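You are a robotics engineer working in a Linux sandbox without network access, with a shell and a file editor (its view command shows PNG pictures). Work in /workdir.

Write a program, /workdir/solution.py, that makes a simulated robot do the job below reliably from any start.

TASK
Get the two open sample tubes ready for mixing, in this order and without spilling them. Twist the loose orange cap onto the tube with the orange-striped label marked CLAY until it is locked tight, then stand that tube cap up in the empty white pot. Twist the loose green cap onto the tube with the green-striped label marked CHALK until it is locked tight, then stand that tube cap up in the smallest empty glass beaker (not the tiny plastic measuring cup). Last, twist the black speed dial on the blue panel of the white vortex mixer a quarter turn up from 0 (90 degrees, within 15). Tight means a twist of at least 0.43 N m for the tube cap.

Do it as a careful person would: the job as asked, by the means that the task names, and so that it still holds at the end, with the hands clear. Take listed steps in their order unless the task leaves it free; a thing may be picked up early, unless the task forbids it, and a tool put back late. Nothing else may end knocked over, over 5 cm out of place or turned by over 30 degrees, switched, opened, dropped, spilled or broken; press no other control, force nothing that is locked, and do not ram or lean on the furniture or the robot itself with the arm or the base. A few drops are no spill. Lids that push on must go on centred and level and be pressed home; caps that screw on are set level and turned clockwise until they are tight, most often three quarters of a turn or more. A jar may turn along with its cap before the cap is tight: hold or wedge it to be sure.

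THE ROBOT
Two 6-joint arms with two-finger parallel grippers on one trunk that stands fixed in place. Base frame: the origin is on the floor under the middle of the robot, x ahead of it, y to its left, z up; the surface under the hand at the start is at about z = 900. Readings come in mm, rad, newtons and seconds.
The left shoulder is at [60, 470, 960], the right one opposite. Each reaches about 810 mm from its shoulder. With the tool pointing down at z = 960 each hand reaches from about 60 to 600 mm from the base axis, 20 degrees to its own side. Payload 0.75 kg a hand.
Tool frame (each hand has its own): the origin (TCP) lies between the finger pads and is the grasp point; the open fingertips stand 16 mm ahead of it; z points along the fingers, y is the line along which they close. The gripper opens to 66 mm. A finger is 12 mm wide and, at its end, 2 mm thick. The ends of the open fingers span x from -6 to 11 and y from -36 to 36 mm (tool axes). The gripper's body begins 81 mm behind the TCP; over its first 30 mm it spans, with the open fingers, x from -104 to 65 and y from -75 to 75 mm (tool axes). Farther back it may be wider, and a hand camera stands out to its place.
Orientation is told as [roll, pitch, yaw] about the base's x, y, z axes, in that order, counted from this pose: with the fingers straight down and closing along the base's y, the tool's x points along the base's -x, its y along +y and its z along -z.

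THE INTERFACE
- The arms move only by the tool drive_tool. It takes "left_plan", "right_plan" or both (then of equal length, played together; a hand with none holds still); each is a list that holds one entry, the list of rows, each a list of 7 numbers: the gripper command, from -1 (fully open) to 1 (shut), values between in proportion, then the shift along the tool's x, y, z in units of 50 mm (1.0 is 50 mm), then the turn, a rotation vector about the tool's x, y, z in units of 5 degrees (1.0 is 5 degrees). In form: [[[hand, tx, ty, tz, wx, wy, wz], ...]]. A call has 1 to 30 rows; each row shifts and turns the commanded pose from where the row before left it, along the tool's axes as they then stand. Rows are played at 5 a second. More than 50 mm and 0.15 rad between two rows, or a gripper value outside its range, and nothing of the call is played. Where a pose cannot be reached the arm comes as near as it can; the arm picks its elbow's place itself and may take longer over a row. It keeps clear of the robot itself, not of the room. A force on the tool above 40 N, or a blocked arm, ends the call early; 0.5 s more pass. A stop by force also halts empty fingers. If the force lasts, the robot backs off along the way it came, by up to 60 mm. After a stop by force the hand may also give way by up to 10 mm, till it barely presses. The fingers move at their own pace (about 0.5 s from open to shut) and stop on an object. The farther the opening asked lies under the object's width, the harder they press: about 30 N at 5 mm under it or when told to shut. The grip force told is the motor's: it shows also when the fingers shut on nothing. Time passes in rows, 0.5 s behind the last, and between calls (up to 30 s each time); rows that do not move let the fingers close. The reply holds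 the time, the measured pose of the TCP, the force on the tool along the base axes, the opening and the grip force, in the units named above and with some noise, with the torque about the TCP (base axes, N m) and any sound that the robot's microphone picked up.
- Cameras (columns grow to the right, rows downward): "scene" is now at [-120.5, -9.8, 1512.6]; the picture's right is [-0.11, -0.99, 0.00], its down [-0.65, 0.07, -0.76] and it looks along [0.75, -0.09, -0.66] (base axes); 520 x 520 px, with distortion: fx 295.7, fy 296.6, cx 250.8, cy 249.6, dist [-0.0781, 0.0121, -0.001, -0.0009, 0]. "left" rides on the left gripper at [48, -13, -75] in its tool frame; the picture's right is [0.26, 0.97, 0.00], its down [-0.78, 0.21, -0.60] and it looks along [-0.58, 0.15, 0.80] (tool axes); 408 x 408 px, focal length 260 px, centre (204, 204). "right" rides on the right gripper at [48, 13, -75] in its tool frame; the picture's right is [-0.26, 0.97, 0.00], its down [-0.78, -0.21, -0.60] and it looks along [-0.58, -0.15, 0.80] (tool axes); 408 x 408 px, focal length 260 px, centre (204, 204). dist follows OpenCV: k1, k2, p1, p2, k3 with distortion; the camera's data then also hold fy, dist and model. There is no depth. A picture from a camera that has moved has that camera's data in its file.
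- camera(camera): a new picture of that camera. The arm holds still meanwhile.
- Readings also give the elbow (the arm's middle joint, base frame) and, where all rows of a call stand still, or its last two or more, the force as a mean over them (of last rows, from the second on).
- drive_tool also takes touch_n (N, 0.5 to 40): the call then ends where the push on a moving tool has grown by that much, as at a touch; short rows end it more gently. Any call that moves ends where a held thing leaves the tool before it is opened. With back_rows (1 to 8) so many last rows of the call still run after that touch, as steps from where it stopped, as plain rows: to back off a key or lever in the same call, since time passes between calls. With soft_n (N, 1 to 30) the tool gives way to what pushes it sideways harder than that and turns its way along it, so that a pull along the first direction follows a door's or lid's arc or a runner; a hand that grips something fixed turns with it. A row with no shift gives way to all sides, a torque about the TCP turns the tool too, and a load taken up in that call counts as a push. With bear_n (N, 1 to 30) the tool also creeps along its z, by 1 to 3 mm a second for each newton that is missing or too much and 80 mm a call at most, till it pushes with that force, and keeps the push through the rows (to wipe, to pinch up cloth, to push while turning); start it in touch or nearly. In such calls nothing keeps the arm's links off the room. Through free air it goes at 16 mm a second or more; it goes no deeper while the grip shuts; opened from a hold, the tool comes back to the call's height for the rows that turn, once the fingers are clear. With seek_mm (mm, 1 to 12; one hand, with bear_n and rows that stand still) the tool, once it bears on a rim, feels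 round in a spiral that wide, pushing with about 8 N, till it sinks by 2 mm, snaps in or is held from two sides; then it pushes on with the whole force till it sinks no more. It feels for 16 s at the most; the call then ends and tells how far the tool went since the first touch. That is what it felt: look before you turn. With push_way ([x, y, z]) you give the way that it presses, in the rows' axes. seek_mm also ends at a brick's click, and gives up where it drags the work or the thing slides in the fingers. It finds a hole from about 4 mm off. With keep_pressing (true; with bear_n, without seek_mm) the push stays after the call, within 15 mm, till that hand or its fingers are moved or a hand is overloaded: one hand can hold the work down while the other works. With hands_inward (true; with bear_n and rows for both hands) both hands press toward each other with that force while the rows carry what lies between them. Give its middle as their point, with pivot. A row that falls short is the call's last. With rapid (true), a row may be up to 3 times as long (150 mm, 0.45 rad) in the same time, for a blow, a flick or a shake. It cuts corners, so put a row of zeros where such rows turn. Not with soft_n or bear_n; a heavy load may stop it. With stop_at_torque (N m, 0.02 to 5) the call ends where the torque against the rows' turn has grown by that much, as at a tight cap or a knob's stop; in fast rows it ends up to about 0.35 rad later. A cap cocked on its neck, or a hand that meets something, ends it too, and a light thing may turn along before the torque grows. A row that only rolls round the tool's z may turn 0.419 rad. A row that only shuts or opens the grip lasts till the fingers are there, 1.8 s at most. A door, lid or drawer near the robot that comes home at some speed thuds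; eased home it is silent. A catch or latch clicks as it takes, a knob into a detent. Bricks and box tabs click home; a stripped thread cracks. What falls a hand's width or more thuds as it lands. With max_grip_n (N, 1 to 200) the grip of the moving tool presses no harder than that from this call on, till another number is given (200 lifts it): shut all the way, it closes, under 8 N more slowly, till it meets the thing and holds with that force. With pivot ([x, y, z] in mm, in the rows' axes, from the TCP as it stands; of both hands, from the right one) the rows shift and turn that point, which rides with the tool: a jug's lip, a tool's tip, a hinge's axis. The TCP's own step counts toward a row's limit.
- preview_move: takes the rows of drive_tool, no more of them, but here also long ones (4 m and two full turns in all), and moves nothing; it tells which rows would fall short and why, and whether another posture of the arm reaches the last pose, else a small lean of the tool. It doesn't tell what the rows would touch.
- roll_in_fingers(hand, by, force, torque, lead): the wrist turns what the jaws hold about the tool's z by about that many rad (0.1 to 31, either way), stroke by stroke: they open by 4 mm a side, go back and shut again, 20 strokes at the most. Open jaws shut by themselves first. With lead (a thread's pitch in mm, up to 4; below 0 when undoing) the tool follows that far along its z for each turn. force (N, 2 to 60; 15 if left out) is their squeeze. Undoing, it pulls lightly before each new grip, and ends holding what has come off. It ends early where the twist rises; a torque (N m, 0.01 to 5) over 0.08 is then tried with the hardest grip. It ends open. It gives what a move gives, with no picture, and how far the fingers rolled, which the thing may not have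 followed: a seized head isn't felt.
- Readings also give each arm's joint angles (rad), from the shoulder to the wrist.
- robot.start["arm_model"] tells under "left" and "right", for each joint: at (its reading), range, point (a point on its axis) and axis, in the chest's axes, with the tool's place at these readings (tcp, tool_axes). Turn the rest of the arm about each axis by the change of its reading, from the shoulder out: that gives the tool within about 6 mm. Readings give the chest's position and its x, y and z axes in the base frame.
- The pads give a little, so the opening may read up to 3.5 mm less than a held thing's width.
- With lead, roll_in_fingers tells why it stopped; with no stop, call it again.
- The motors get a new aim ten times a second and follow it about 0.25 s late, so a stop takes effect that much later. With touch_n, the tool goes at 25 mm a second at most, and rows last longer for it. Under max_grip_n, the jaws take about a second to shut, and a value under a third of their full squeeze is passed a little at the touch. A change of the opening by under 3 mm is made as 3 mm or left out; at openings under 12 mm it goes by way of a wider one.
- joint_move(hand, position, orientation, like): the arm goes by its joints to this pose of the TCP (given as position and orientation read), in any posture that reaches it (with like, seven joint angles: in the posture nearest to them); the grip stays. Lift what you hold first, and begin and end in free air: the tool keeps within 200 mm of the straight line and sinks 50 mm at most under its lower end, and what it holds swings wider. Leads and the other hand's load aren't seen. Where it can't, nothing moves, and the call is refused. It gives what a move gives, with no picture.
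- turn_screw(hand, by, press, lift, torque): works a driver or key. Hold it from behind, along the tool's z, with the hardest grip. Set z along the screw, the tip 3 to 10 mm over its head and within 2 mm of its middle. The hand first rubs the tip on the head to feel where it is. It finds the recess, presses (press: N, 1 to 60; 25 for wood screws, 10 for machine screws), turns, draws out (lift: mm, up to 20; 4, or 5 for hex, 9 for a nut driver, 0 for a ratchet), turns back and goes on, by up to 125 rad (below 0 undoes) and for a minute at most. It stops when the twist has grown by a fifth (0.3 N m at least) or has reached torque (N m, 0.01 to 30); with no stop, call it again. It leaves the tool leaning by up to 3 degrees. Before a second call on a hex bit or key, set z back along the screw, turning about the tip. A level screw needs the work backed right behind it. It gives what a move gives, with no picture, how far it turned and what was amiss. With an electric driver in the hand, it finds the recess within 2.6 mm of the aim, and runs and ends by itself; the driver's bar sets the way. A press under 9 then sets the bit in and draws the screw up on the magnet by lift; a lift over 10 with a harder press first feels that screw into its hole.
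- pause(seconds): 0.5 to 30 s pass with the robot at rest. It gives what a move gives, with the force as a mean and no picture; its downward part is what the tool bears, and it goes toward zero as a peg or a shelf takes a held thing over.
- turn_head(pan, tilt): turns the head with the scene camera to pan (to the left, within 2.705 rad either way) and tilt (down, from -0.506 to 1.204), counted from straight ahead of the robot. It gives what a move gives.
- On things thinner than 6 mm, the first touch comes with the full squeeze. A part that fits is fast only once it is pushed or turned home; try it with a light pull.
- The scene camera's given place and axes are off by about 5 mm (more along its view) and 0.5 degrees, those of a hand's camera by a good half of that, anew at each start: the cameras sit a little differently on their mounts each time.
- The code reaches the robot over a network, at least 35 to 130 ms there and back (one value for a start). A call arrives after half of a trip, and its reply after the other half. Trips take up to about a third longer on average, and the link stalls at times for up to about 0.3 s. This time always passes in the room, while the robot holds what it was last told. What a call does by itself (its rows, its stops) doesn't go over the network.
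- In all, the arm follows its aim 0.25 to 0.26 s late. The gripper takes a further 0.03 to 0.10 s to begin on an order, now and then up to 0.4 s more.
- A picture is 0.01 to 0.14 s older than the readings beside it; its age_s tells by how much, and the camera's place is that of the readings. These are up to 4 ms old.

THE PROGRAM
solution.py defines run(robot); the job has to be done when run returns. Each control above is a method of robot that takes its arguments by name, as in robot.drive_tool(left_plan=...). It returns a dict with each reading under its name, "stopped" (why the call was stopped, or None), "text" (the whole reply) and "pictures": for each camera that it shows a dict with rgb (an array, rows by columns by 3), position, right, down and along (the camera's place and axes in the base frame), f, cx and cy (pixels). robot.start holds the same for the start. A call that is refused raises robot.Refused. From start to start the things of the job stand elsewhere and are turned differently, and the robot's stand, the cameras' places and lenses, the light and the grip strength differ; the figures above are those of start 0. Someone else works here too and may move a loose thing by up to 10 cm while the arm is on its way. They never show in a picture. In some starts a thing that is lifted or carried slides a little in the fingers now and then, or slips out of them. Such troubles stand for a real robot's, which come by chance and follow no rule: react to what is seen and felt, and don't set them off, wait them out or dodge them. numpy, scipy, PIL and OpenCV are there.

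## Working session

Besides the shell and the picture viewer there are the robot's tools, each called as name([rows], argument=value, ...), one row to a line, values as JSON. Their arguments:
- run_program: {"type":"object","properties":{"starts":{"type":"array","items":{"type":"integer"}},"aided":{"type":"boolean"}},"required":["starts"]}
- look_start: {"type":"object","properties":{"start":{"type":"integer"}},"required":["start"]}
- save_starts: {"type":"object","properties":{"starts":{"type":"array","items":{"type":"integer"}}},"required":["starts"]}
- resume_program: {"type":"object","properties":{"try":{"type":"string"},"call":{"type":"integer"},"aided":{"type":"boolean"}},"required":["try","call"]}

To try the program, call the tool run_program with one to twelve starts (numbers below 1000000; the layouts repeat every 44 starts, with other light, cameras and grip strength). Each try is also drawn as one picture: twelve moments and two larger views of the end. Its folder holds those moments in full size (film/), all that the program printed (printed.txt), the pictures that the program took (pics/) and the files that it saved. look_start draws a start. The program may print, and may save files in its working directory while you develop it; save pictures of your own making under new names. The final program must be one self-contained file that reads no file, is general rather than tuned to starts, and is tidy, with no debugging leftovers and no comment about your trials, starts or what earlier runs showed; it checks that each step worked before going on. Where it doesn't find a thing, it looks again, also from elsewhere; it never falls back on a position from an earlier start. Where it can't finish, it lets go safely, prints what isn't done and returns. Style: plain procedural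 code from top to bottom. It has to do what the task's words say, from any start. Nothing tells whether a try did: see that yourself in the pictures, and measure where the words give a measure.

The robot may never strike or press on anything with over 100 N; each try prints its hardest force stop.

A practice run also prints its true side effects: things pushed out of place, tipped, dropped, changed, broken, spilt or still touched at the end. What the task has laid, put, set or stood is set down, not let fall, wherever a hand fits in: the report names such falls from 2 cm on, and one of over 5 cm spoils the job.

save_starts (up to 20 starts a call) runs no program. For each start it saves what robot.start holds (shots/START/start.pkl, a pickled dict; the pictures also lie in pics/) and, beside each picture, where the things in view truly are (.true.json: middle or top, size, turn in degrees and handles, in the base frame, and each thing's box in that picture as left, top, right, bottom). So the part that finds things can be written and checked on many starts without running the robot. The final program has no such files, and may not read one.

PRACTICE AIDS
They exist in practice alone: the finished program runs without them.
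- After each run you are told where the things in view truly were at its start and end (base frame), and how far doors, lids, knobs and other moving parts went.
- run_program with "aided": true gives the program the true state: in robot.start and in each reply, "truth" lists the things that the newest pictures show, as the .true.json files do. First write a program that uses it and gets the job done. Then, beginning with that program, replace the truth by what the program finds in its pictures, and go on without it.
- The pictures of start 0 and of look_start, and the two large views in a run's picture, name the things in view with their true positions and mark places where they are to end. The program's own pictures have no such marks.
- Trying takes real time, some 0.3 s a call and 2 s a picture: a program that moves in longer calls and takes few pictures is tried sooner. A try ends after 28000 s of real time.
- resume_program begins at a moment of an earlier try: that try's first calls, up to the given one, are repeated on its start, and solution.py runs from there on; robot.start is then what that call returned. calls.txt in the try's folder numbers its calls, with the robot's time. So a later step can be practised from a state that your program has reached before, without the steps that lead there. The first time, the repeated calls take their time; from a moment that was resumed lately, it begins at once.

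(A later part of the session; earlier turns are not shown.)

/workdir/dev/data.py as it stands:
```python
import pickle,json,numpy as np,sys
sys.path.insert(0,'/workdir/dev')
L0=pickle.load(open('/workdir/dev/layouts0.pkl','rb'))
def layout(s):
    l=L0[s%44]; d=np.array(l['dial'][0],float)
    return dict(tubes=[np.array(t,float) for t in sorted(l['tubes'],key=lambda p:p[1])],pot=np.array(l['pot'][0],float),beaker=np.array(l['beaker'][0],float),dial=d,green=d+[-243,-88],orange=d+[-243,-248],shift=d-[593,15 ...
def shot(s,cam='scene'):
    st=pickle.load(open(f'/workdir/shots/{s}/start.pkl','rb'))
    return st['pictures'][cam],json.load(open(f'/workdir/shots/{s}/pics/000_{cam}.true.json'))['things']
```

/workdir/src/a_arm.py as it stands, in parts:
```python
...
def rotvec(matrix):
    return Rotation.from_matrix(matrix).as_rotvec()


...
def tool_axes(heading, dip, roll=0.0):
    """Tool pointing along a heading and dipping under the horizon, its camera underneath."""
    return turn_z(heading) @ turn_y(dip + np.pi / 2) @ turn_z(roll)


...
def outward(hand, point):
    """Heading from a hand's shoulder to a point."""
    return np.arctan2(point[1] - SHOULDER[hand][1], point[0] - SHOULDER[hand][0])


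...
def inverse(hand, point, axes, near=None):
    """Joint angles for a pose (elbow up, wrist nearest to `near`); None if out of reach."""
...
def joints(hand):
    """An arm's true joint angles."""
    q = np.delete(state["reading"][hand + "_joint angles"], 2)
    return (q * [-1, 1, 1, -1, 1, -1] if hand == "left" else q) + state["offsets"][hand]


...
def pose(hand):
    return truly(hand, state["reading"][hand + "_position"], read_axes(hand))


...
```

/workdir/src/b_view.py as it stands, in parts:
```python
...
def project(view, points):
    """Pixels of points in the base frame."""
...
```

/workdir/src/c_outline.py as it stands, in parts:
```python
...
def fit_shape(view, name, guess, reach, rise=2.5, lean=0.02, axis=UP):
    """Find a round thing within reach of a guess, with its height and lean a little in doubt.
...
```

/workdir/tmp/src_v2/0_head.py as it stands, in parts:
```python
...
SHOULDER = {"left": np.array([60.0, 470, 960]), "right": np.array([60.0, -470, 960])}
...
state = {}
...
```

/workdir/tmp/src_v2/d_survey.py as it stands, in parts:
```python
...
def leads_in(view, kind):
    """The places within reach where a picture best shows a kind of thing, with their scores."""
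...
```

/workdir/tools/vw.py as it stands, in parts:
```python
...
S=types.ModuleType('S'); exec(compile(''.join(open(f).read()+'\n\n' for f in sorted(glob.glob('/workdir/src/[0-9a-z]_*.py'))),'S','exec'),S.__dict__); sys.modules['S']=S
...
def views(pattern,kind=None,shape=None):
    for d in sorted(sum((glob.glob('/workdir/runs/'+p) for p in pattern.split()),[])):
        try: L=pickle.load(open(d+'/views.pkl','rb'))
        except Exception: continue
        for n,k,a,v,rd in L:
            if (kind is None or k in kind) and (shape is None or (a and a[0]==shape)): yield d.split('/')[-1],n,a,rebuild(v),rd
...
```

run_program(starts=[1001,1003,1004,1020], aided=true)

```text
start 1001: the program ran to its end; ended at 163 s after 114 calls; force stops 0; side effects: none; picture: runs/032_start1001/film.png
truly, at the start (base frame, mm): sample tube middle [422.0, -234.0, 955.0], turned 41.0 degrees; rod pot middle [520.0, -37.0, 945.0], turned -82.0 degrees; sample tube middle [381.0, 120.0, 955.0], turned -101.0 degrees; small beaker middle [673.0, 68.0, 936.0], turned -12.0 degrees; vortex speed dial middle [593.0, 158.0, 953.0], turned to 0.0 degrees (shut 0.0, open 180.0); tube cap middle [341.0, -490.0, 993.0], turned -110.0 degrees; sample tube middle [341.0, -490.0, 948.0], turned -110.0 degrees; glass beaker middle [408.0, -437.0, 945.0], turned -115.0 degrees; rubber stopper middle [403.0, -453.0, 922.0], turned -90.0 degrees; tube cap middle [350.0, 70.0, 906.0], turned -90.0 degrees; steel nut middle [369.0, -590.0, 902.0], turned -75.0 degrees; rate key middle [514.0, -507.0, 945.0], slid to -0.0 (shut 0.0, open 2.0); volume key middle [514.0, -531.0, 945.0], slid to -0.0 (shut 0.0, open 2.0); stop key middle [514.0, -555.0, 945.0], slid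 to -0.0 (shut 0.0, open 2.0); run key middle [514.0, -579.0, 945.0], slid to -0.0 (shut 0.0, open 2.0); syringe tip cap middle [390.0, -672.0, 908.0], turned -90.0 degrees
truly, at the end (base frame, mm): sample tube middle [422.0, -234.0, 955.0], turned 41.0 degrees; rod pot middle [520.0, -37.0, 945.0], turned -82.0 degrees; sample tube middle [381.0, 120.0, 955.0], turned -101.0 degrees; small beaker middle [673.0, 68.0, 936.0], turned -12.0 degrees; vortex speed dial middle [593.0, 158.0, 953.0], turned to 0.0 degrees (shut 0.0, open 180.0); tube cap middle [341.0, -490.0, 993.0], turned -110.0 degrees; sample tube middle [341.0, -490.0, 948.0], turned -110.0 degrees; glass beaker middle [408.0, -437.0, 945.0], turned -115.0 degrees; rubber stopper middle [403.0, -453.0, 922.0], turned -90.0 degrees; rate key middle [514.0, -507.0, 945.0], slid to -0.0 (shut 0.0, open 2.0); steel nut middle [369.0, -590.0, 902.0], turned -75.0 degrees; volume key middle [514.0, -531.0, 945.0], slid to -0.0 (shut 0.0, open 2.0); stir dial middle [559.0, 370.0, 951.0], turned to 0.0 degrees (shut 0.0, open 180.0); stop key middle [514.0, -555.0, 945.0], slid to -0.0 (shut 0.0, open 2.0); heat dial middle [559.0, 470.0, 951.0], turned to 0.0 degrees (shut 0.0, open 180.0); run key middle [514.0, -579.0, 945.0], slid to -0.0 (shut 0.0, open 2.0)
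truly, parts that move: vortex speed dial turns from 0 (shut) to 180 (open) degrees: 0 at the start, 0 to 0 on the way, 0 at the end; rate key slides from 0 (shut) to 2 (open) mm: -0 at the start, -0 to -0 on the way, -0 at the end; volume key slides from 0 (shut) to 2 (open) mm: -0 at the start, -0 to -0 on the way, -0 at the end; stop key slides from 0 (shut) to 2 (open) mm: -0 at the start, -0 to -0 on the way, -0 at the end; run key slides from 0 (shut) to 2 (open) mm: -0 at the start, -0 to -0 on the way, -0 at the end; stir dial turns from 0 (shut) to 180 (open) degrees: 0 at the start, 0 to 0 on the way, 0 at the end; heat dial turns from 0 (shut) to 180 (open) degrees: 0 at the start, 0 to 0 on the way, 0 at the end; vortex cup slides from 0 (shut) to 4 (open) mm: -0 at the start, -0 to -0 on the way, -0 at the end

start 1003: the program ran to its end; ended at 167 s after 114 calls; force stops 0; side effects: none; picture: runs/032_start1003/film.png
truly, at the start (base frame, mm): sample tube middle [503.0, -167.0, 955.0], turned -167.0 degrees; rod pot middle [631.0, -251.0, 945.0], turned 159.0 degrees; sample tube middle [452.0, -104.0, 955.0], turned -106.0 degrees; small beaker middle [657.0, -160.0, 936.0], turned -100.0 degrees; vortex speed dial middle [593.0, 58.0, 953.0], turned to 0.0 degrees (shut 0.0, open 180.0); tube cap middle [350.0, -190.0, 906.0], turned -90.0 degrees; tube cap middle [350.0, -30.0, 906.0], turned -90.0 degrees; heat dial middle [559.0, 370.0, 951.0], turned to 0.0 degrees (shut 0.0, open 180.0); beaker with blue crystals middle [580.0, 485.0, 947.0], turned -90.0 degrees; large beaker middle [595.0, 590.0, 956.0], turned -90.0 degrees; stir dial middle [559.0, 270.0, 951.0], turned to 0.0 degrees (shut 0.0, open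 180.0); measuring cup middle [542.0, -395.0, 919.0], turned -90.0 degrees; glass beaker middle [408.0, -537.0, 945.0], turned -115.0 degrees; tube cap middle [341.0, -590.0, 993.0], turned -110.0 degrees
truly, at the end (base frame, mm): sample tube middle [503.0, -167.0, 955.0], turned -167.0 degrees; rod pot middle [631.0, -251.0, 945.0], turned 159.0 degrees; sample tube middle [452.0, -104.0, 955.0], turned -106.0 degrees; small beaker middle [657.0, -160.0, 936.0], turned -100.0 degrees; vortex speed dial middle [593.0, 58.0, 953.0], turned to 0.0 degrees (shut 0.0, open 180.0); tube cap middle [341.0, -590.0, 993.0], turned -110.0 degrees; glass beaker middle [408.0, -537.0, 945.0], turned -115.0 degrees; sample tube middle [341.0, -590.0, 948.0], turned -110.0 degrees; rubber stopper middle [403.0, -554.0, 922.0], turned -90.0 degrees; tube cap middle [350.0, -190.0, 906.0], turned -90.0 degrees; heat dial middle [559.0, 370.0, 951.0], turned to 0.0 degrees (shut 0.0, open 180.0); measuring cup middle [542.0, -395.0, 919.0], turned -90.0 degrees; stir dial middle [559.0, 270.0, 951.0], turned to 0.0 degrees (shut 0.0, open 180.0); rate key middle [514.0, -607.0, 945.0], slid to -0.0 (shut 0.0, open 2.0); beaker with blue crystals middle [580.0, 485.0, 947.0], turned -90.0 degrees; volume key middle [514.0, -631.0, 945.0], slid to -0.0 (shut 0.0, open 2.0)
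truly, parts that move: vortex speed dial turns from 0 (shut) to 180 (open) degrees: 0 at the start, 0 to 0 on the way, 0 at the end; heat dial turns from 0 (shut) to 180 (open) degrees: 0 at the start, 0 to 0 on the way, 0 at the end; stir dial turns from 0 (shut) to 180 (open) degrees: 0 at the start, 0 to 0 on the way, 0 at the end; rate key slides from 0 (shut) to 2 (open) mm: -0 at the start, -0 to -0 on the way, -0 at the end; volume key slides from 0 (shut) to 2 (open) mm: -0 at the start, -0 to -0 on the way, -0 at the end; stop key slides from 0 (shut) to 2 (open) mm: -0 at the start, -0 to -0 on the way, -0 at the end; vortex cup slides from 0 (shut) to 4 (open) mm: -0 at the start, -0 to -0 on the way, -0 at the end; run key slides from 0 (shut) to 2 (open) mm: -0 at the start, -0 to -0 on the way, -0 at the end

start 1004: the program ran to its end; ended at 152 s after 114 calls; force stops 0; side effects: none; picture: runs/032_start1004/film.png
truly, at the start (base frame, mm): sample tube middle [383.0, -246.0, 955.0], turned 52.0 degrees; rod pot middle [579.0, -197.0, 945.0], turned 79.0 degrees; sample tube middle [470.0, 232.0, 955.0], turned -127.0 degrees; small beaker middle [596.0, 50.0, 936.0], turned 125.0 degrees; vortex speed dial middle [593.0, 158.0, 953.0], turned to 0.0 degrees (shut 0.0, open 180.0); tube cap middle [350.0, -90.0, 906.0], turned -90.0 degrees; tube cap middle [350.0, 70.0, 906.0], turned -90.0 degrees; tube cap middle [341.0, -490.0, 993.0], turned -110.0 degrees; measuring cup middle [542.0, -295.0, 919.0], turned -90.0 degrees; glass beaker middle [408.0, -437.0, 945.0], turned -115.0 degrees; sample tube middle [341.0, -490.0, 948.0], turned -110.0 degrees; stir dial middle [559.0, 370.0, 951.0], turned to 0.0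 degrees (shut 0.0, open 180.0); vortex cup middle [673.0, 180.0, 994.0], slid to -0.0 (shut 0.0, open 4.0)
truly, at the end (base frame, mm): sample tube middle [383.0, -246.0, 955.0], turned 52.0 degrees; rod pot middle [579.0, -197.0, 945.0], turned 79.0 degrees; sample tube middle [470.0, 232.0, 955.0], turned -127.0 degrees; small beaker middle [596.0, 50.0, 936.0], turned 125.0 degrees; vortex speed dial middle [593.0, 158.0, 953.0], turned to 0.0 degrees (shut 0.0, open 180.0); tube cap middle [341.0, -490.0, 993.0], turned -110.0 degrees; sample tube middle [341.0, -490.0, 948.0], turned -110.0 degrees; glass beaker middle [408.0, -437.0, 945.0], turned -115.0 degrees; rubber stopper middle [403.0, -454.0, 922.0], turned -90.0 degrees; steel nut middle [369.0, -590.0, 902.0], turned -75.0 degrees; stir dial middle [559.0, 370.0, 951.0], turned to 0.0 degrees (shut 0.0, open 180.0); heat dial middle [559.0, 470.0, 951.0], turned to 0.0 degrees (shut 0.0, open 180.0); measuring cup middle [542.0, -295.0, 919.0], turned -90.0 degrees; tube cap middle [350.0, -90.0, 906.0], turned -90.0 degrees; tube cap middle [350.0, 70.0, 906.0], turned -90.0 degrees; beaker with blue crystals middle [580.0, 585.0, 947.0], turned -90.0 degrees
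truly, parts that move: vortex speed dial turns from 0 (shut) to 180 (open) degrees: 0 at the start, 0 to 0 on the way, 0 at the end; stir dial turns from 0 (shut) to 180 (open) degrees: 0 at the start, 0 to 0 on the way, 0 at the end; vortex cup slides from 0 (shut) to 4 (open) mm: -0 at the start, -0 to -0 on the way, -0 at the end; heat dial turns from 0 (shut) to 180 (open) degrees: 0 at the start, 0 to 0 on the way, 0 at the end; volume key slides from 0 (shut) to 2 (open) mm: -0 at the start, -0 to -0 on the way, -0 at the end; stop key slides from 0 (shut) to 2 (open) mm: -0 at the start, -0 to -0 on the way, -0 at the end; run key slides from 0 (shut) to 2 (open) mm: -0 at the start, -0 to -0 on the way, -0 at the end; rate key slides from 0 (shut) to 2 (open) mm: -0 at the start, -0 to -0 on the way, -0 at the end

start 1020: the program ran to its end; ended at 161 s after 114 calls; force stops 0; side effects: none; picture: runs/032_start1020/film.png
truly, at the start (base frame, mm): sample tube middle [476.0, -193.0, 955.0], turned -100.0 degrees; rod pot middle [592.0, -172.0, 945.0], turned -104.0 degrees; sample tube middle [509.0, 168.0, 955.0], turned 1.0 degrees; small beaker middle [539.0, 21.0, 936.0], turned -58.0 degrees; vortex speed dial middle [593.0, 158.0, 953.0], turned to 0.0 degrees (shut 0.0, open 180.0); tube cap middle [341.0, -490.0, 993.0], turned -110.0 degrees; sample tube middle [341.0, -490.0, 948.0], turned -110.0 degrees; glass beaker middle [408.0, -437.0, 945.0], turned -115.0 degrees; rubber stopper middle [403.0, -453.0, 922.0], turned -90.0 degrees; tube cap middle [350.0, 70.0, 906.0], turned -90.0 degrees; steel nut middle [369.0, -590.0, 902.0], turned -75.0 degrees; rate key middle [514.0, -507.0, 945.0], slid to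 -0.0 (shut 0.0, open 2.0); volume key middle [514.0, -531.0, 945.0], slid to -0.0 (shut 0.0, open 2.0); stop key middle [514.0, -555.0, 945.0], slid to -0.0 (shut 0.0, open 2.0); run key middle [514.0, -579.0, 945.0], slid to -0.0 (shut 0.0, open 2.0); syringe tip cap middle [390.0, -672.0, 908.0], turned -90.0 degrees
truly, at the end (base frame, mm): sample tube middle [476.0, -193.0, 955.0], turned -100.0 degrees; rod pot middle [592.0, -172.0, 945.0], turned -104.0 degrees; sample tube middle [509.0, 168.0, 955.0], turned 1.0 degrees; small beaker middle [539.0, 21.0, 936.0], turned -58.0 degrees; vortex speed dial middle [593.0, 158.0, 953.0], turned to 0.0 degrees (shut 0.0, open 180.0); tube cap middle [341.0, -490.0, 993.0], turned -110.0 degrees; sample tube middle [341.0, -490.0, 948.0], turned -110.0 degrees; glass beaker middle [408.0, -437.0, 945.0], turned -115.0 degrees; rubber stopper middle [403.0, -453.0, 922.0], turned -90.0 degrees; rate key middle [514.0, -507.0, 945.0], slid to -0.0 (shut 0.0, open 2.0); steel nut middle [369.0, -590.0, 902.0], turned -75.0 degrees; volume key middle [514.0, -531.0, 945.0], slid to -0.0 (shut 0.0, open 2.0); stir dial middle [559.0, 370.0, 951.0], turned to 0.0 degrees (shut 0.0, open 180.0); stop key middle [514.0, -555.0, 945.0], slid to -0.0 (shut 0.0, open 2.0); heat dial middle [559.0, 470.0, 951.0], turned to 0.0 degrees (shut 0.0, open 180.0); run key middle [514.0, -579.0, 945.0], slid to -0.0 (shut 0.0, open 2.0)
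truly, parts that move: vortex speed dial turns from 0 (shut) to 180 (open) degrees: 0 at the start, 0 to 0 on the way, 0 at the end; rate key slides from 0 (shut) to 2 (open) mm: -0 at the start, -0 to -0 on the way, -0 at the end; volume key slides from 0 (shut) to 2 (open) mm: -0 at the start, -0 to -0 on the way, -0 at the end; stop key slides from 0 (shut) to 2 (open) mm: -0 at the start, -0 to -0 on the way, -0 at the end; run key slides from 0 (shut) to 2 (open) mm: -0 at the start, -0 to -0 on the way, -0 at the end; stir dial turns from 0 (shut) to 180 (open) degrees: 0 at the start, 0 to 0 on the way, 0 at the end; heat dial turns from 0 (shut) to 180 (open) degrees: 0 at the start, 0 to 0 on the way, 0 at the end; vortex cup slides from 0 (shut) to 4 (open) mm: -0 at the start, -0 to -0 on the way, -0 at the end
```

```bash
cd /workdir && cat > tools/cal3a.py <<'EOF'
import sys; sys.path.insert(0,'/workdir/tools')
from vw import *
from data import layout
S.state.update(offsets={h:np.zeros(6) for h in S.HANDS},eye={},edge=250,capped=set())
out=[]
for d,n,a,v,rd in views(sys.argv[1],'data'):
    h,way,eye=a[1:4]; S.state['reading']=rd; L=layout(int(d.split('start')[1])); T=np.array([np.r_[L['orange'],900],np.r_[L['green'],900]])
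    q=S.joints(h); p,A=S.pose(h)
    for k,name in enumerate(S.MARKS):
        for _,lead in S.leads_in(v,name)[:1]:
            score,foot,ax=S.fit_shape(v,'cap',lead,8,rise=15,lean=0.06)
            out.append(dict(run=d,n=n,h=h,way=way,eye=eye,q=q,p=p,A=A,k=k,score=score,foot=foot,pix=S.project(v,foot+6*ax),T=T[k]+[0,0,6],view={x:v[x] for x in ('place','axes','focal','centre','dist')}))
pickle.dump(out,open(sys.argv[2],'wb')); print(len(out),np.percentile([o['score'] for o in out],[0,5,20,50]))
EOF
export OMP_NUM_THREADS=1 OPENBLAS_NUM_THREADS=1; time (python3 tools/cal3a.py "032_start1001 032_start1003" tmp/c3a.pkl & python3 tools/cal3a.py "032_start1004 032_start1020" tmp/c3b.pkl; wait)
```

```text
205 [0.1 0.5 0.9 0.9]
208 [0.3 0.7 0.9 0.9]
real	1m52.779s
user	3m24.227s
sys	0m9.206s
```

```bash
cd /workdir && cat > tools/cal3.py <<'EOF'
import sys; sys.path.insert(0,'/workdir/tools')
from vw import *
from scipy.optimize import least_squares
from scipy.spatial.transform import Rotation as Rot
D=[o for f in ('tmp/c3a.pkl','tmp/c3b.pkl') for o in pickle.load(open('/workdir/'+f,'rb')) if o['score']>0.6 and np.linalg.norm(o['foot']-o['T'])<100]
def Ry(a): c,s,o=np.cos(a),np.sin(a),0*a; return np.stack([c,o,s,o,o+1,o,-s,o,c],-1).reshape(-1,3,3)
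def Rz(a): c,s,o=np.cos(a),np.sin(a),0*a; return np.stack([c,-s,o,s,c,o,o,o,o+1],-1).reshape(-1,3,3)
def fk(h,q,dl=np.zeros(3)):
    b=Rz(q[:,0]); u=b@Ry(q[:,1]+S.ELBOW_BEND); f=b@Ry(q[:,1]+q[:,2]); w=f@Rz(q[:,3]); A=w@Ry(q[:,4])@Rz(q[:,5])
    return S.SHOULDER[h]+u[:,:,2]*(S.UPPER_ARM+dl[0])+f[:,:,2]*(S.FOREARM+dl[1])+A[:,:,2]*(S.HAND_LENGTH+dl[2]),A,u,f,w
def loads(h,q):
    p,A,u,f,w=fk(h,q); m=np.cross(A[:,:,2],[0,0,-1.])*0.2; m1=(m*u[:,:,1]).sum(1); a0,a1=q[:,1]+S.ELBOW_BEND,q[:,1]+q[:,2]
    cam=np.cross(A[:,:,0],[0,0,-1.])
    return np.c_[0*m1,0.61*np.sin(a0)+0.6*np.sin(a1)+m1,0.6*np.sin(a1)+m1,(m*f[:,:,2]).sum(1),(m*w[:,:,1]).sum(1),0.05*(cam*A[:,:,2]).sum(1)]
class Set:
    def __init__(s,O):
        s.h=h=O[0]['h']; s.q=np.array([o['q'] for o in O]); s.k=np.array([o['k'] for o in O]); s.T=np.array([o['T'] for o in O]); s.way=np.array([o['way'] for o in O]); s.n=np.array([o['n'] for o in O])
        p,A,*_=fk(h,s.q); s.ld=loads(h,s.q); s.eye=O[-1]['eye']
        s.C=A.transpose(0,2,1)@np.array([o['view']['axes'] for o in O]); s.c=np.einsum('nji,nj->ni',A,np.array([o['view']['place'] for o in O])-p)
        s.f=O[0]['view']['focal']; s.pix=np.array([o['pix']-o['view']['centre'] for o in O])
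        s.dist=np.array([np.linalg.norm(o['foot']+[0,0,6]-o['view']['place']) for o in O])
    def tool(s,X,q,way):
        ld=loads(s.h,q); p,A,*_=fk(s.h,q+X['d']+X['flex']*ld+X['back']*way+X['play']*np.tanh(ld/.02)+X['scale']*(q-[0,0,1.3,0,1,0]),X['len'])
        B=Rot.from_rotvec(X['tilt']).as_matrix(); return (p-S.SHOULDER[s.h])@B.T+S.SHOULDER[s.h]+X['base'],B@A
    def local(s,X,T):
        p,A=s.tool(X,s.q,s.way); M=Rot.from_rotvec(X['rot']).as_matrix()
        loc=np.einsum('nji,nj->ni',A,T-p)@M-s.c-X['tr']
        return np.einsum('nji,nj->ni',s.C,loc)
    def res(s,X,T=None):
        loc=s.local(X,s.T if T is None else T); u=loc[:,:2]/loc[:,2:]
        return (u*(1+X['k1']*(u**2).sum(1,keepdims=True))*s.f*(1+X['foc'])-s.pix).ravel()
SIG=dict(d=[.03,.03,.03,.07,.07,.07],rot=[.006]*3,tr=[2]*3,flex=[0,.03,.03,.15,.15,.1],back=[.005]*6,play=[0]+[.005]*5,scale=[.01]*6,len=[2]*3,base=[3]*3,tilt=[.005,.005,0],foc=[.01],k1=[.02])
def unpack(x,use):
    X={};i=0
    for k,v in SIG.items():
        if k in use: X[k]=x[i:i+len(v)]*v; i+=len(v)
        else: X[k]=np.zeros(len(v))
    return X
def fit(s,use,px=0.4):
    n=sum(len(SIG[k]) for k in use); f=lambda x:np.r_[s.res(unpack(x,use))/px,x]
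    x=least_squares(f,np.zeros(n),method='lm').x; x=least_squares(f,x,loss='soft_l1',f_scale=2,max_nfev=15).x; X=unpack(x,use); return X,s.res(X)
SETS={(r[-4:],h):Set([o for o in D if o['run']==r and o['h']==h]) for r in sorted({o['run'] for o in D}) for h in S.HANDS}
if __name__=='__main__':
    np.set_printoptions(precision=2)
    for use in sys.argv[1:]:
        show=use.endswith('!'); use=use.strip('!').split('+'); R=[fit(s,use) for s in SETS.values()]
        print('%-30s'%'+'.join(use),np.array([1.48*np.median(abs(r)) for X,r in R]),np.array([r.std() for X,r in R]))
        if show:
            for key,(X,r) in zip(SETS,R): print('   ',*key,*['%s %s'%(k,X[k] if k in('tr','len','base') else X[k]*100) for k in use])
EOF
export OMP_NUM_THREADS=1 OPENBLAS_NUM_THREADS=1; time python3 tools/cal3.py d d+rot d+rot+tr d+rot+flex d+rot+back d+rot+play d+rot+scale d+rot+len d+rot+base d+rot+tilt d+rot+foc d+rot+k1
```

```text
d                              [1.46 0.94 1.32 1.28 0.69 0.5  0.73 1.4 ] [1.93 0.84 1.18 1.14 0.75 0.51 0.91 1.48]
d+rot                          [1.46 0.33 0.36 0.4  0.62 0.4  0.55 1.27] [1.82 0.35 0.36 0.66 0.73 0.38 0.58 1.36]
d+rot+tr                       [1.   0.23 0.34 0.28 0.68 0.27 0.41 1.18] [1.56 0.23 0.32 0.54 0.63 0.28 0.43 1.13]
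d+rot+flex                     [1.   0.24 0.39 0.23 0.56 0.31 0.32 1.01] [1.   0.27 0.31 0.5  0.62 0.31 0.36 0.91]
d+rot+back                     [1.17 0.3  0.29 0.39 0.55 0.27 0.44 1.04] [1.62 0.34 0.32 0.64 0.61 0.3  0.53 1.15]
d+rot+play                     [1.35 0.3  0.34 0.33 0.65 0.35 0.49 1.17] [1.61 0.32 0.36 0.56 0.65 0.35 0.51 1.11]
d+rot+scale                    [0.58 0.24 0.36 0.22 0.58 0.26 0.27 0.75] [0.73 0.25 0.31 0.5  0.62 0.28 0.28 0.79]
d+rot+len                      [0.89 0.26 0.3  0.28 0.7  0.32 0.31 0.91] [0.83 0.27 0.27 0.49 0.63 0.32 0.31 0.84]
d+rot+base                     [0.33 0.24 0.19 0.26 0.35 0.32 0.21 0.34] [0.45 0.26 0.26 0.53 0.46 0.31 0.22 0.38]
d+rot+tilt                     [1.21 0.34 0.28 0.27 0.6  0.29 0.49 1.03] [1.38 0.32 0.32 0.56 0.71 0.33 0.55 1.18]
d+rot+foc                      [0.87 0.25 0.38 0.35 0.67 0.35 0.41 1.21] [1.58 0.27 0.34 0.57 0.63 0.37 0.45 1.24]
d+rot+k1                       [1.4  0.26 0.37 0.32 0.68 0.36 0.55 1.16] [1.68 0.3  0.32 0.6  0.65 0.37 0.47 1.24]
real	0m23.106s
user	0m22.740s
sys	0m0.234s
```

```bash
cd /workdir && sed -i 's/base=\[3\]\*3/base=[6]*3/' tools/cal3.py; export OMP_NUM_THREADS=1 OPENBLAS_NUM_THREADS=1; time python3 tools/cal3.py 'd+rot+base!' d+rot+base+tr 'd+rot+base+flex!' 'd+rot+base+back!' d+rot+base+play d+rot+base+scale d+rot+base+len d+rot+base+tilt d+rot+base+foc d+rot+base+k1
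```

```text
d+rot+base                     [0.33 0.24 0.18 0.26 0.36 0.33 0.21 0.34] [0.45 0.26 0.26 0.52 0.46 0.31 0.22 0.38]
    1001 left d [-3.43  0.68  0.58 11.29  6.59 -9.42] rot [-0.37 -0.26 -0.06] base [13.94 -6.21 -0.98]
    1001 right d [ 0.29  0.34  0.31 -1.3   0.52 -0.59] rot [ 0.03 -0.73 -0.  ] base [1.18 1.25 1.36]
    1003 left d [ 0.32  0.11  0.87 -1.15  0.75  1.15] rot [ 0.25 -0.81  0.01] base [4.08 1.61 1.76]
    1003 right d [ 0.08 -0.04  0.21 -0.35 -2.53  1.61] rot [-0.82 -0.36  0.01] base [-3.66 -0.23  0.92]
    1004 left d [ 2.59 -0.1  -0.27 -8.19  3.42 -1.43] rot [ 0.05  0.1  -0.01] base [5.52 5.87 0.41]
    1004 right d [-0.87 -0.04 -0.28  2.36 -0.52  6.22] rot [ 0.11 -0.23  0.04] base [-2.13 -0.38 -0.47]
    1020 left d [ 2.35  0.3   0.34 -7.55 -0.49  4.83] rot [ 0.07 -0.48  0.03] base [0.35 4.48 1.78]
    1020 right d [-0.77  0.13  0.21  2.52 -8.14  3.6 ] rot [-0.24 -0.16  0.03] base [-14.65  -1.17   1.03]
d+rot+base+tr                  [0.33 0.15 0.13 0.13 0.34 0.28 0.17 0.28] [0.42 0.17 0.16 0.48 0.39 0.25 0.17 0.32]
d+rot+base+flex                [0.35 0.23 0.17 0.18 0.28 0.26 0.2  0.33] [0.38 0.24 0.19 0.48 0.38 0.25 0.19 0.36]
    1001 left d [-3.38  2.38 -0.83 11.28  6.64 -9.38] rot [-0.35 -0.21 -0.06] base [12.79 -4.82  1.05] flex [ 0.   -1.16  1.22 -0.38 -0.54  6.28]
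    1001 right d [ 0.3   0.54  0.3  -1.31  0.55 -0.59] rot [ 0.04 -0.79 -0.  ] base [1.   0.96 1.24] flex [ 0.   -0.15 -0.1  -0.6  -1.04 -0.37]
    1003 left d [ 0.38  0.35  0.22 -1.14  0.82  1.19] rot [ 0.25 -0.74  0.01] base [3.6  1.5  2.66] flex [-0.   -0.06  0.69  0.87  0.61 -0.25]
    1003 right d [ 0.08 -0.04 -0.03 -0.38 -2.45  1.61] rot [-0.9  -0.22  0.01] base [-3.06  0.66  2.64] flex [-0.    0.09  0.59  2.01  0.55 -4.05]
    1004 left d [ 2.57 -1.39  0.34 -8.21  3.37 -1.44] rot [ 0.06  0.21 -0.01] base [6.89 4.27 0.7 ] flex [-0.    0.97 -0.    2.13  1.53 -0.39]
    1004 right d [-0.9   0.64 -0.26  2.31 -0.7   6.2 ] rot [ 0.08 -0.13  0.04] base [-2.86 -0.61  1.52] flex [-0.   -0.35 -0.25  0.53  2.2   4.85]
    1020 left d [ 2.37  0.43  0.56 -7.56 -0.56  4.83] rot [ 0.07 -0.44  0.03] base [0.39 4.3  2.69] flex [-0.   -0.07 -0.26  0.51  1.01 -1.41]
    1020 right d [-0.8   0.12 -0.2   2.51 -8.    3.59] rot [-0.24 -0.1   0.03] base [-14.56  -0.67   1.68] flex [-0.    0.03  0.66  0.98 -0.4   2.21]
d+rot+base+back                [0.3  0.25 0.19 0.28 0.35 0.25 0.18 0.37] [0.38 0.24 0.21 0.53 0.37 0.27 0.2  0.35]
    1001 left d [-3.48  1.04  0.36 11.22  6.53 -9.38] rot [-0.32 -0.2  -0.06] base [14.09 -5.2   0.12] back [-0.01 -0.2  -0.11  0.03 -0.04 -0.1 ]
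    1001 right d [ 0.3   0.28  0.36 -1.31  0.51 -0.58] rot [ 0.03 -0.73 -0.  ] base [1.25 1.28 1.23] back [-0.    0.02 -0.01 -0.01  0.02  0.  ]
    1003 left d [ 0.31  0.18  0.78 -1.11  0.77  1.15] rot [ 0.27 -0.81  0.01] base [3.85 1.68 1.76] back [-0.01 -0.04  0.   -0.02 -0.05  0.02]
    1003 right d [ 0.05  0.06  0.21 -0.34 -2.56  1.58] rot [-0.82 -0.34  0.01] base [-3.76 -0.21  1.48] back [ 0.01 -0.04 -0.   -0.01 -0.    0.04]
    1004 left d [ 2.58 -0.27 -0.18 -8.19  3.47 -1.43] rot [ 0.02  0.07 -0.01] base [ 5.79  5.36 -0.09] back [-0.02  0.03  0.01 -0.1  -0.02 -0.05]
    1004 right d [-0.83 -0.06 -0.25  2.43 -0.48  6.26] rot [ 0.08 -0.24  0.04] base [-1.45 -0.38 -0.56] back [-0.01 -0.04 -0.05 -0.07 -0.03 -0.06]
    1020 left d [ 2.35  0.3   0.32 -7.54 -0.48  4.84] rot [ 0.06 -0.47  0.03] base [0.25 4.45 1.73] back [-0.01 -0.03 -0.02 -0.02 -0.02  0.01]
    1020 right d [-0.73  0.08  0.24  2.53 -8.05  3.64] rot [-0.26 -0.18  0.03] base [-14.12  -0.99   1.17] back [-0.02 -0.01 -0.01 -0.08  0.02 -0.06]
d+rot+base+play                [0.36 0.24 0.16 0.21 0.3  0.28 0.2  0.34] [0.42 0.25 0.25 0.5  0.43 0.28 0.2  0.38]
d+rot+base+scale               [0.38 0.21 0.15 0.17 0.28 0.24 0.2  0.35] [0.37 0.24 0.19 0.48 0.35 0.25 0.2  0.35]
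d+rot+base+len                 [0.38 0.22 0.14 0.18 0.33 0.29 0.19 0.33] [0.41 0.24 0.17 0.47 0.37 0.29 0.19 0.35]
d+rot+base+tilt                [0.31 0.23 0.18 0.23 0.34 0.31 0.21 0.34] [0.45 0.25 0.25 0.51 0.46 0.3  0.22 0.37]
d+rot+base+foc                 [0.33 0.19 0.18 0.22 0.34 0.31 0.2  0.34] [0.45 0.22 0.22 0.5  0.39 0.31 0.19 0.36]
d+rot+base+k1                  [0.34 0.22 0.18 0.22 0.35 0.31 0.19 0.34] [0.45 0.25 0.2  0.51 0.41 0.31 0.19 0.37]
real	0m22.737s
user	0m22.520s
sys	0m0.170s
```

```bash
cd /workdir && cat > tools/cal4.py <<'EOF'
import sys; sys.path.insert(0,'/workdir/tools')
from cal3 import *
S.state.update(offsets={h:np.zeros(6) for h in S.HANDS},eye={})
np.set_printoptions(precision=1)
for key,s in SETS.items():
    X,r=fit(s,['d','rot','base','tr']); h=s.h; side=1 if h=='left' else -1; out=[]
    for P,dip in (([350,100*side,960],np.pi/2),([500,250*side,960],np.pi/2),([300,400*side,960],np.pi/2),([350,100*side,1150],np.pi/2),([500,-100*side,968],0.08),([600,100*side,1000],0.6)):
        P=np.array(P,float); A=S.tool_axes(S.outward(h,P),dip); q=S.inverse(h,P,A)
        p,B=s.tool(X,q[None],np.zeros((1,6))); out.append(p[0]-P)
    print(*key,*out,'tr',X['tr'],'eye',s.eye,'rot',X['rot']*1000)
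EOF
export OMP_NUM_THREADS=1 OPENBLAS_NUM_THREADS=1; time python3 tools/cal4.py
```

```text
Traceback (most recent call last):
  File "/workdir/tools/cal4.py", line 9, in <module>
    p,B=s.tool(X,q[None],np.zeros((1,6))); out.append(p[0]-P)
                 ~^^^^^^
TypeError: 'NoneType' object is not subscriptable

real	0m1.307s
user	0m1.152s
sys	0m0.112s
```

```bash
cd /workdir && sed -i 's/\[500,-100\*side,968\]/[450,-80*side,968]/; s/\[600,100\*side,1000\]/[550,100*side,1000]/; s/\[350,100\*side,1150\]/[300,150*side,1150]/' tools/cal4.py; export OMP_NUM_THREADS=1 OPENBLAS_NUM_THREADS=1; time python3 tools/cal4.py
```

```text
1001 left [10.7  8.6 -4.4] [ 4.4  5.  -4.6] [ 4.6 10.3 -3.2] [12.3  7.7 -4.1] [-15.7 -22.8 -21.9] [ -1.5 -12.4 -18.2] tr [-1.   0.3 -0.9] eye [ 1.4 -1.   2.1] rot [-2.6  0.9 -0.6]
1001 right [ 0.7 -1.2 -0.9] [-0.1 -0.7 -0.9] [-0.4 -1.3 -0.5] [ 1.4 -0.5 -0.7] [-2.6  2.3 -2.6] [-0.9  1.3 -2.4] tr [-1.3 -0.   0. ] eye [ 4.7 -0.3  0.8] rot [ 0.1 -3.7 -0. ]
1003 left [ 1.6  3.1 -2.1] [ 0.9  1.7 -2.2] [ 0.2  0.6 -1.5] [ 2.4  1.9 -1.9] [ 6.3  3.9 -5.5] [ 3.3  3.4 -5.1] tr [-0.5 -0.3 -1.5] eye [2.7 0.1 0.9] rot [ 1.5 -6.   0.1]
1003 right [-0.3  3.7  0. ] [0.8 2.2 0. ] [1.  1.2 0.1] [-0.1  4.1  0.1] [-4.1  1.   4.6] [-1.6  2.2  3.8] tr [-0.7 -0.3 -1.7] eye [ 5.1  2.1 -1.5] rot [-9.8  0.2  0.1]
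1004 left [-0.8  7.2  1.9] [-1.   4.5  2. ] [-1.9 -2.2  1.8] [-1.9  7.6  1.8] [26.6 20.4 -5.8] [10.2 16.2 -4. ] tr [ 0.3  0.3 -1.2] eye [1.2 0.3 2.6] rot [ 1.4  1.1 -0.1]
1004 right [-1.3  1.7  0.4] [-0.6  1.2  0.4] [-0.7  2.7  0.4] [-1.9  1.6  0.4] [ 5.1 -4.3  1.7] [ 1.5 -2.5  1.5] tr [-0.8  1.  -0.9] eye [-1.8 -0.5 -2.4] rot [3.8 0.8 0.4]
1020 left [-2.1  1.4 -0.3] [-0.6  0.8 -0.4] [-1.4 -4.   0.7] [-2.2  0.1  0. ] [19.4 18.6 -1.6] [ 7.1 12.7 -1.1] tr [-0.1 -0.8 -0.7] eye [0.6 1.6 2.4] rot [-1.3 -3.9  0.3]
1020 right [-5.6 12.5  0.1] [-0.8  7.5  0. ] [-0.1  6.3  0.6] [-5.8 13.6  0.2] [-7.6 -4.9 14.7] [-5.4  1.4 12.4] tr [-0.6  1.1 -1.1] eye [-0.5 -4.7 -0.5] rot [0.2 0.8 0.3]
real	0m3.871s
user	0m3.675s
sys	0m0.185s
```

```bash
cd /workdir && cat > tools/cal5.py <<'EOF'
import sys; sys.path.insert(0,'/workdir/tools')
import cal3
from cal3 import *
from scipy.spatial.distance import cdist
S.state.update(offsets={h:np.zeros(6) for h in S.HANDS},eye={})
np.set_printoptions(precision=1)
use=['d','rot','base','tr']
SIG.update(d=[.025,.006,.006,.06,.05,.05],base=[8,5,2],tr=[1,1,1.2],rot=[.005]*3)
REF={k:fit(s,use)[0] for k,s in SETS.items()}
rng=np.random.default_rng(0)
def tcp(s,X,P,dip,roll=0):
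    P=np.array(P,float); q=S.inverse(s.h,P,S.tool_axes(S.outward(s.h,P),dip,roll)); p,A=s.tool(X,q[None],np.zeros((1,6))); return p[0],A[0]
for count in (4,6,8,12):
  E=[];O=[];Ab=[]
  for r in sorted({o['run'] for o in D}):
    for rep in range(5):
        sets=[]
        for h in S.HANDS:
            Oh=[o for o in D if o['run']==r and o['h']==h]; ns=sorted({o['n'] for o in Oh}); Q=np.array([[o['q'] for o in Oh if o['n']==n][0] for n in ns])*[2,2,2,1,1,.4]
            ap=cdist(Q,Q); ch=[rng.integers(len(ns))]
            while len(ch)<count: ch.append(ap[ch].min(0).argmax())
            sets.append(Set([o for o in Oh if o['n'] in [ns[c] for c in ch]]))
        T=np.array([sets[0].T[sets[0].k==k][0] for k in (0,1)]); com=np.r_[rng.normal(0,6,2),0]; marks=T+com+np.c_[rng.normal(0,1.2,(2,2)),[0,0]]
        def un(x): return [unpack(x[15*i:15*i+15],use) for i in (0,1)],marks+np.c_[x[30:].reshape(2,2)*1.5,[0,0]]
        def f(x):
            Xs,P=un(x); return np.r_[np.concatenate([s.res(X,P[s.k]) for s,X in zip(sets,Xs)])/0.4,x]
        x=least_squares(f,np.zeros(34),method='lm').x; Xs,P=un(x)
        for i in (0,1):
            side=1-2*i; W=[440,60*side,968]; W2=[440,60*side,1030]; j=1-i; key=lambda s:(r[-4:],s.h)
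            (a,A),(a0,A0)=tcp(sets[i],Xs[i],W2,np.pi/2,-1),tcp(sets[i],REF[key(sets[i])],W2,np.pi/2,-1)
            (b,B),(b0,B0)=tcp(sets[j],Xs[j],W,.08),tcp(sets[j],REF[key(sets[j])],W,.08)
            E.append(((a-a0)-(b-b0))@B); O.append([np.degrees(np.linalg.norm(S.rotvec(A@A0.T))),np.degrees(np.linalg.norm(S.rotvec(B@B0.T)))]); Ab.append(a-a0-com)
  E=np.array(E); print(count,'rel rms (holder axes)',np.sqrt((E**2).mean(0)),'max',abs(E).max(0),'ori',np.percentile(O,[50,100],axis=0).ravel(),'abs-scene',np.sqrt((np.array(Ab)**2).mean(0)))
EOF
export OMP_NUM_THREADS=1 OPENBLAS_NUM_THREADS=1; time python3 tools/cal5.py
```

```text
Traceback (most recent call last):
  File "/workdir/tools/cal5.py", line 30, in <module>
    (a,A),(a0,A0)=tcp(sets[i],Xs[i],W2,np.pi/2,-1),tcp(sets[i],REF[key(sets[i])],W2,np.pi/2,-1)
                  ~~~^^^^^^^^^^^^^^^^^^^^^^^^^^^^^
  File "/workdir/tools/cal5.py", line 12, in tcp
    P=np.array(P,float); q=S.inverse(s.h,P,S.tool_axes(S.outward(s.h,P),dip,roll)); p,A=s.tool(X,q[None],np.zeros((1,6))); return p[0],A[0]
                                                                                                 ~^^^^^^
TypeError: 'NoneType' object is not subscriptable

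real	0m3.166s
user	0m2.940s
sys	0m0.183s
```

```bash
cd /workdir && sed -i 's/W=\[440,60\*side,968\]; W2=\[440,60\*side,1030\]/W=[420,160*side,968]; W2=[420,160*side,1030]/' tools/cal5.py; export OMP_NUM_THREADS=1 OPENBLAS_NUM_THREADS=1; time python3 tools/cal5.py
```

```text
4 rel rms (holder axes) [1.6 2.3 1.3] max [4.9 7.9 3.8] ori [0.4 0.5 1.2 1.3] abs-scene [1.9 1.3 1.1]
6 rel rms (holder axes) [1.1 1.2 0.7] max [2.8 2.4 1.4] ori [0.3 0.4 1.1 1. ] abs-scene [1.8 0.9 0.6]
8 rel rms (holder axes) [0.6 0.8 0.6] max [1.5 2.4 1.3] ori [0.2 0.2 0.8 0.8] abs-scene [1.6 0.9 0.4]
12 rel rms (holder axes) [0.6 0.6 0.7] max [2.1 2.3 2.1] ori [0.3 0.3 1.3 1.2] abs-scene [1.8 1.1 0.4]
real	0m42.082s
user	0m41.900s
sys	0m0.161s
```

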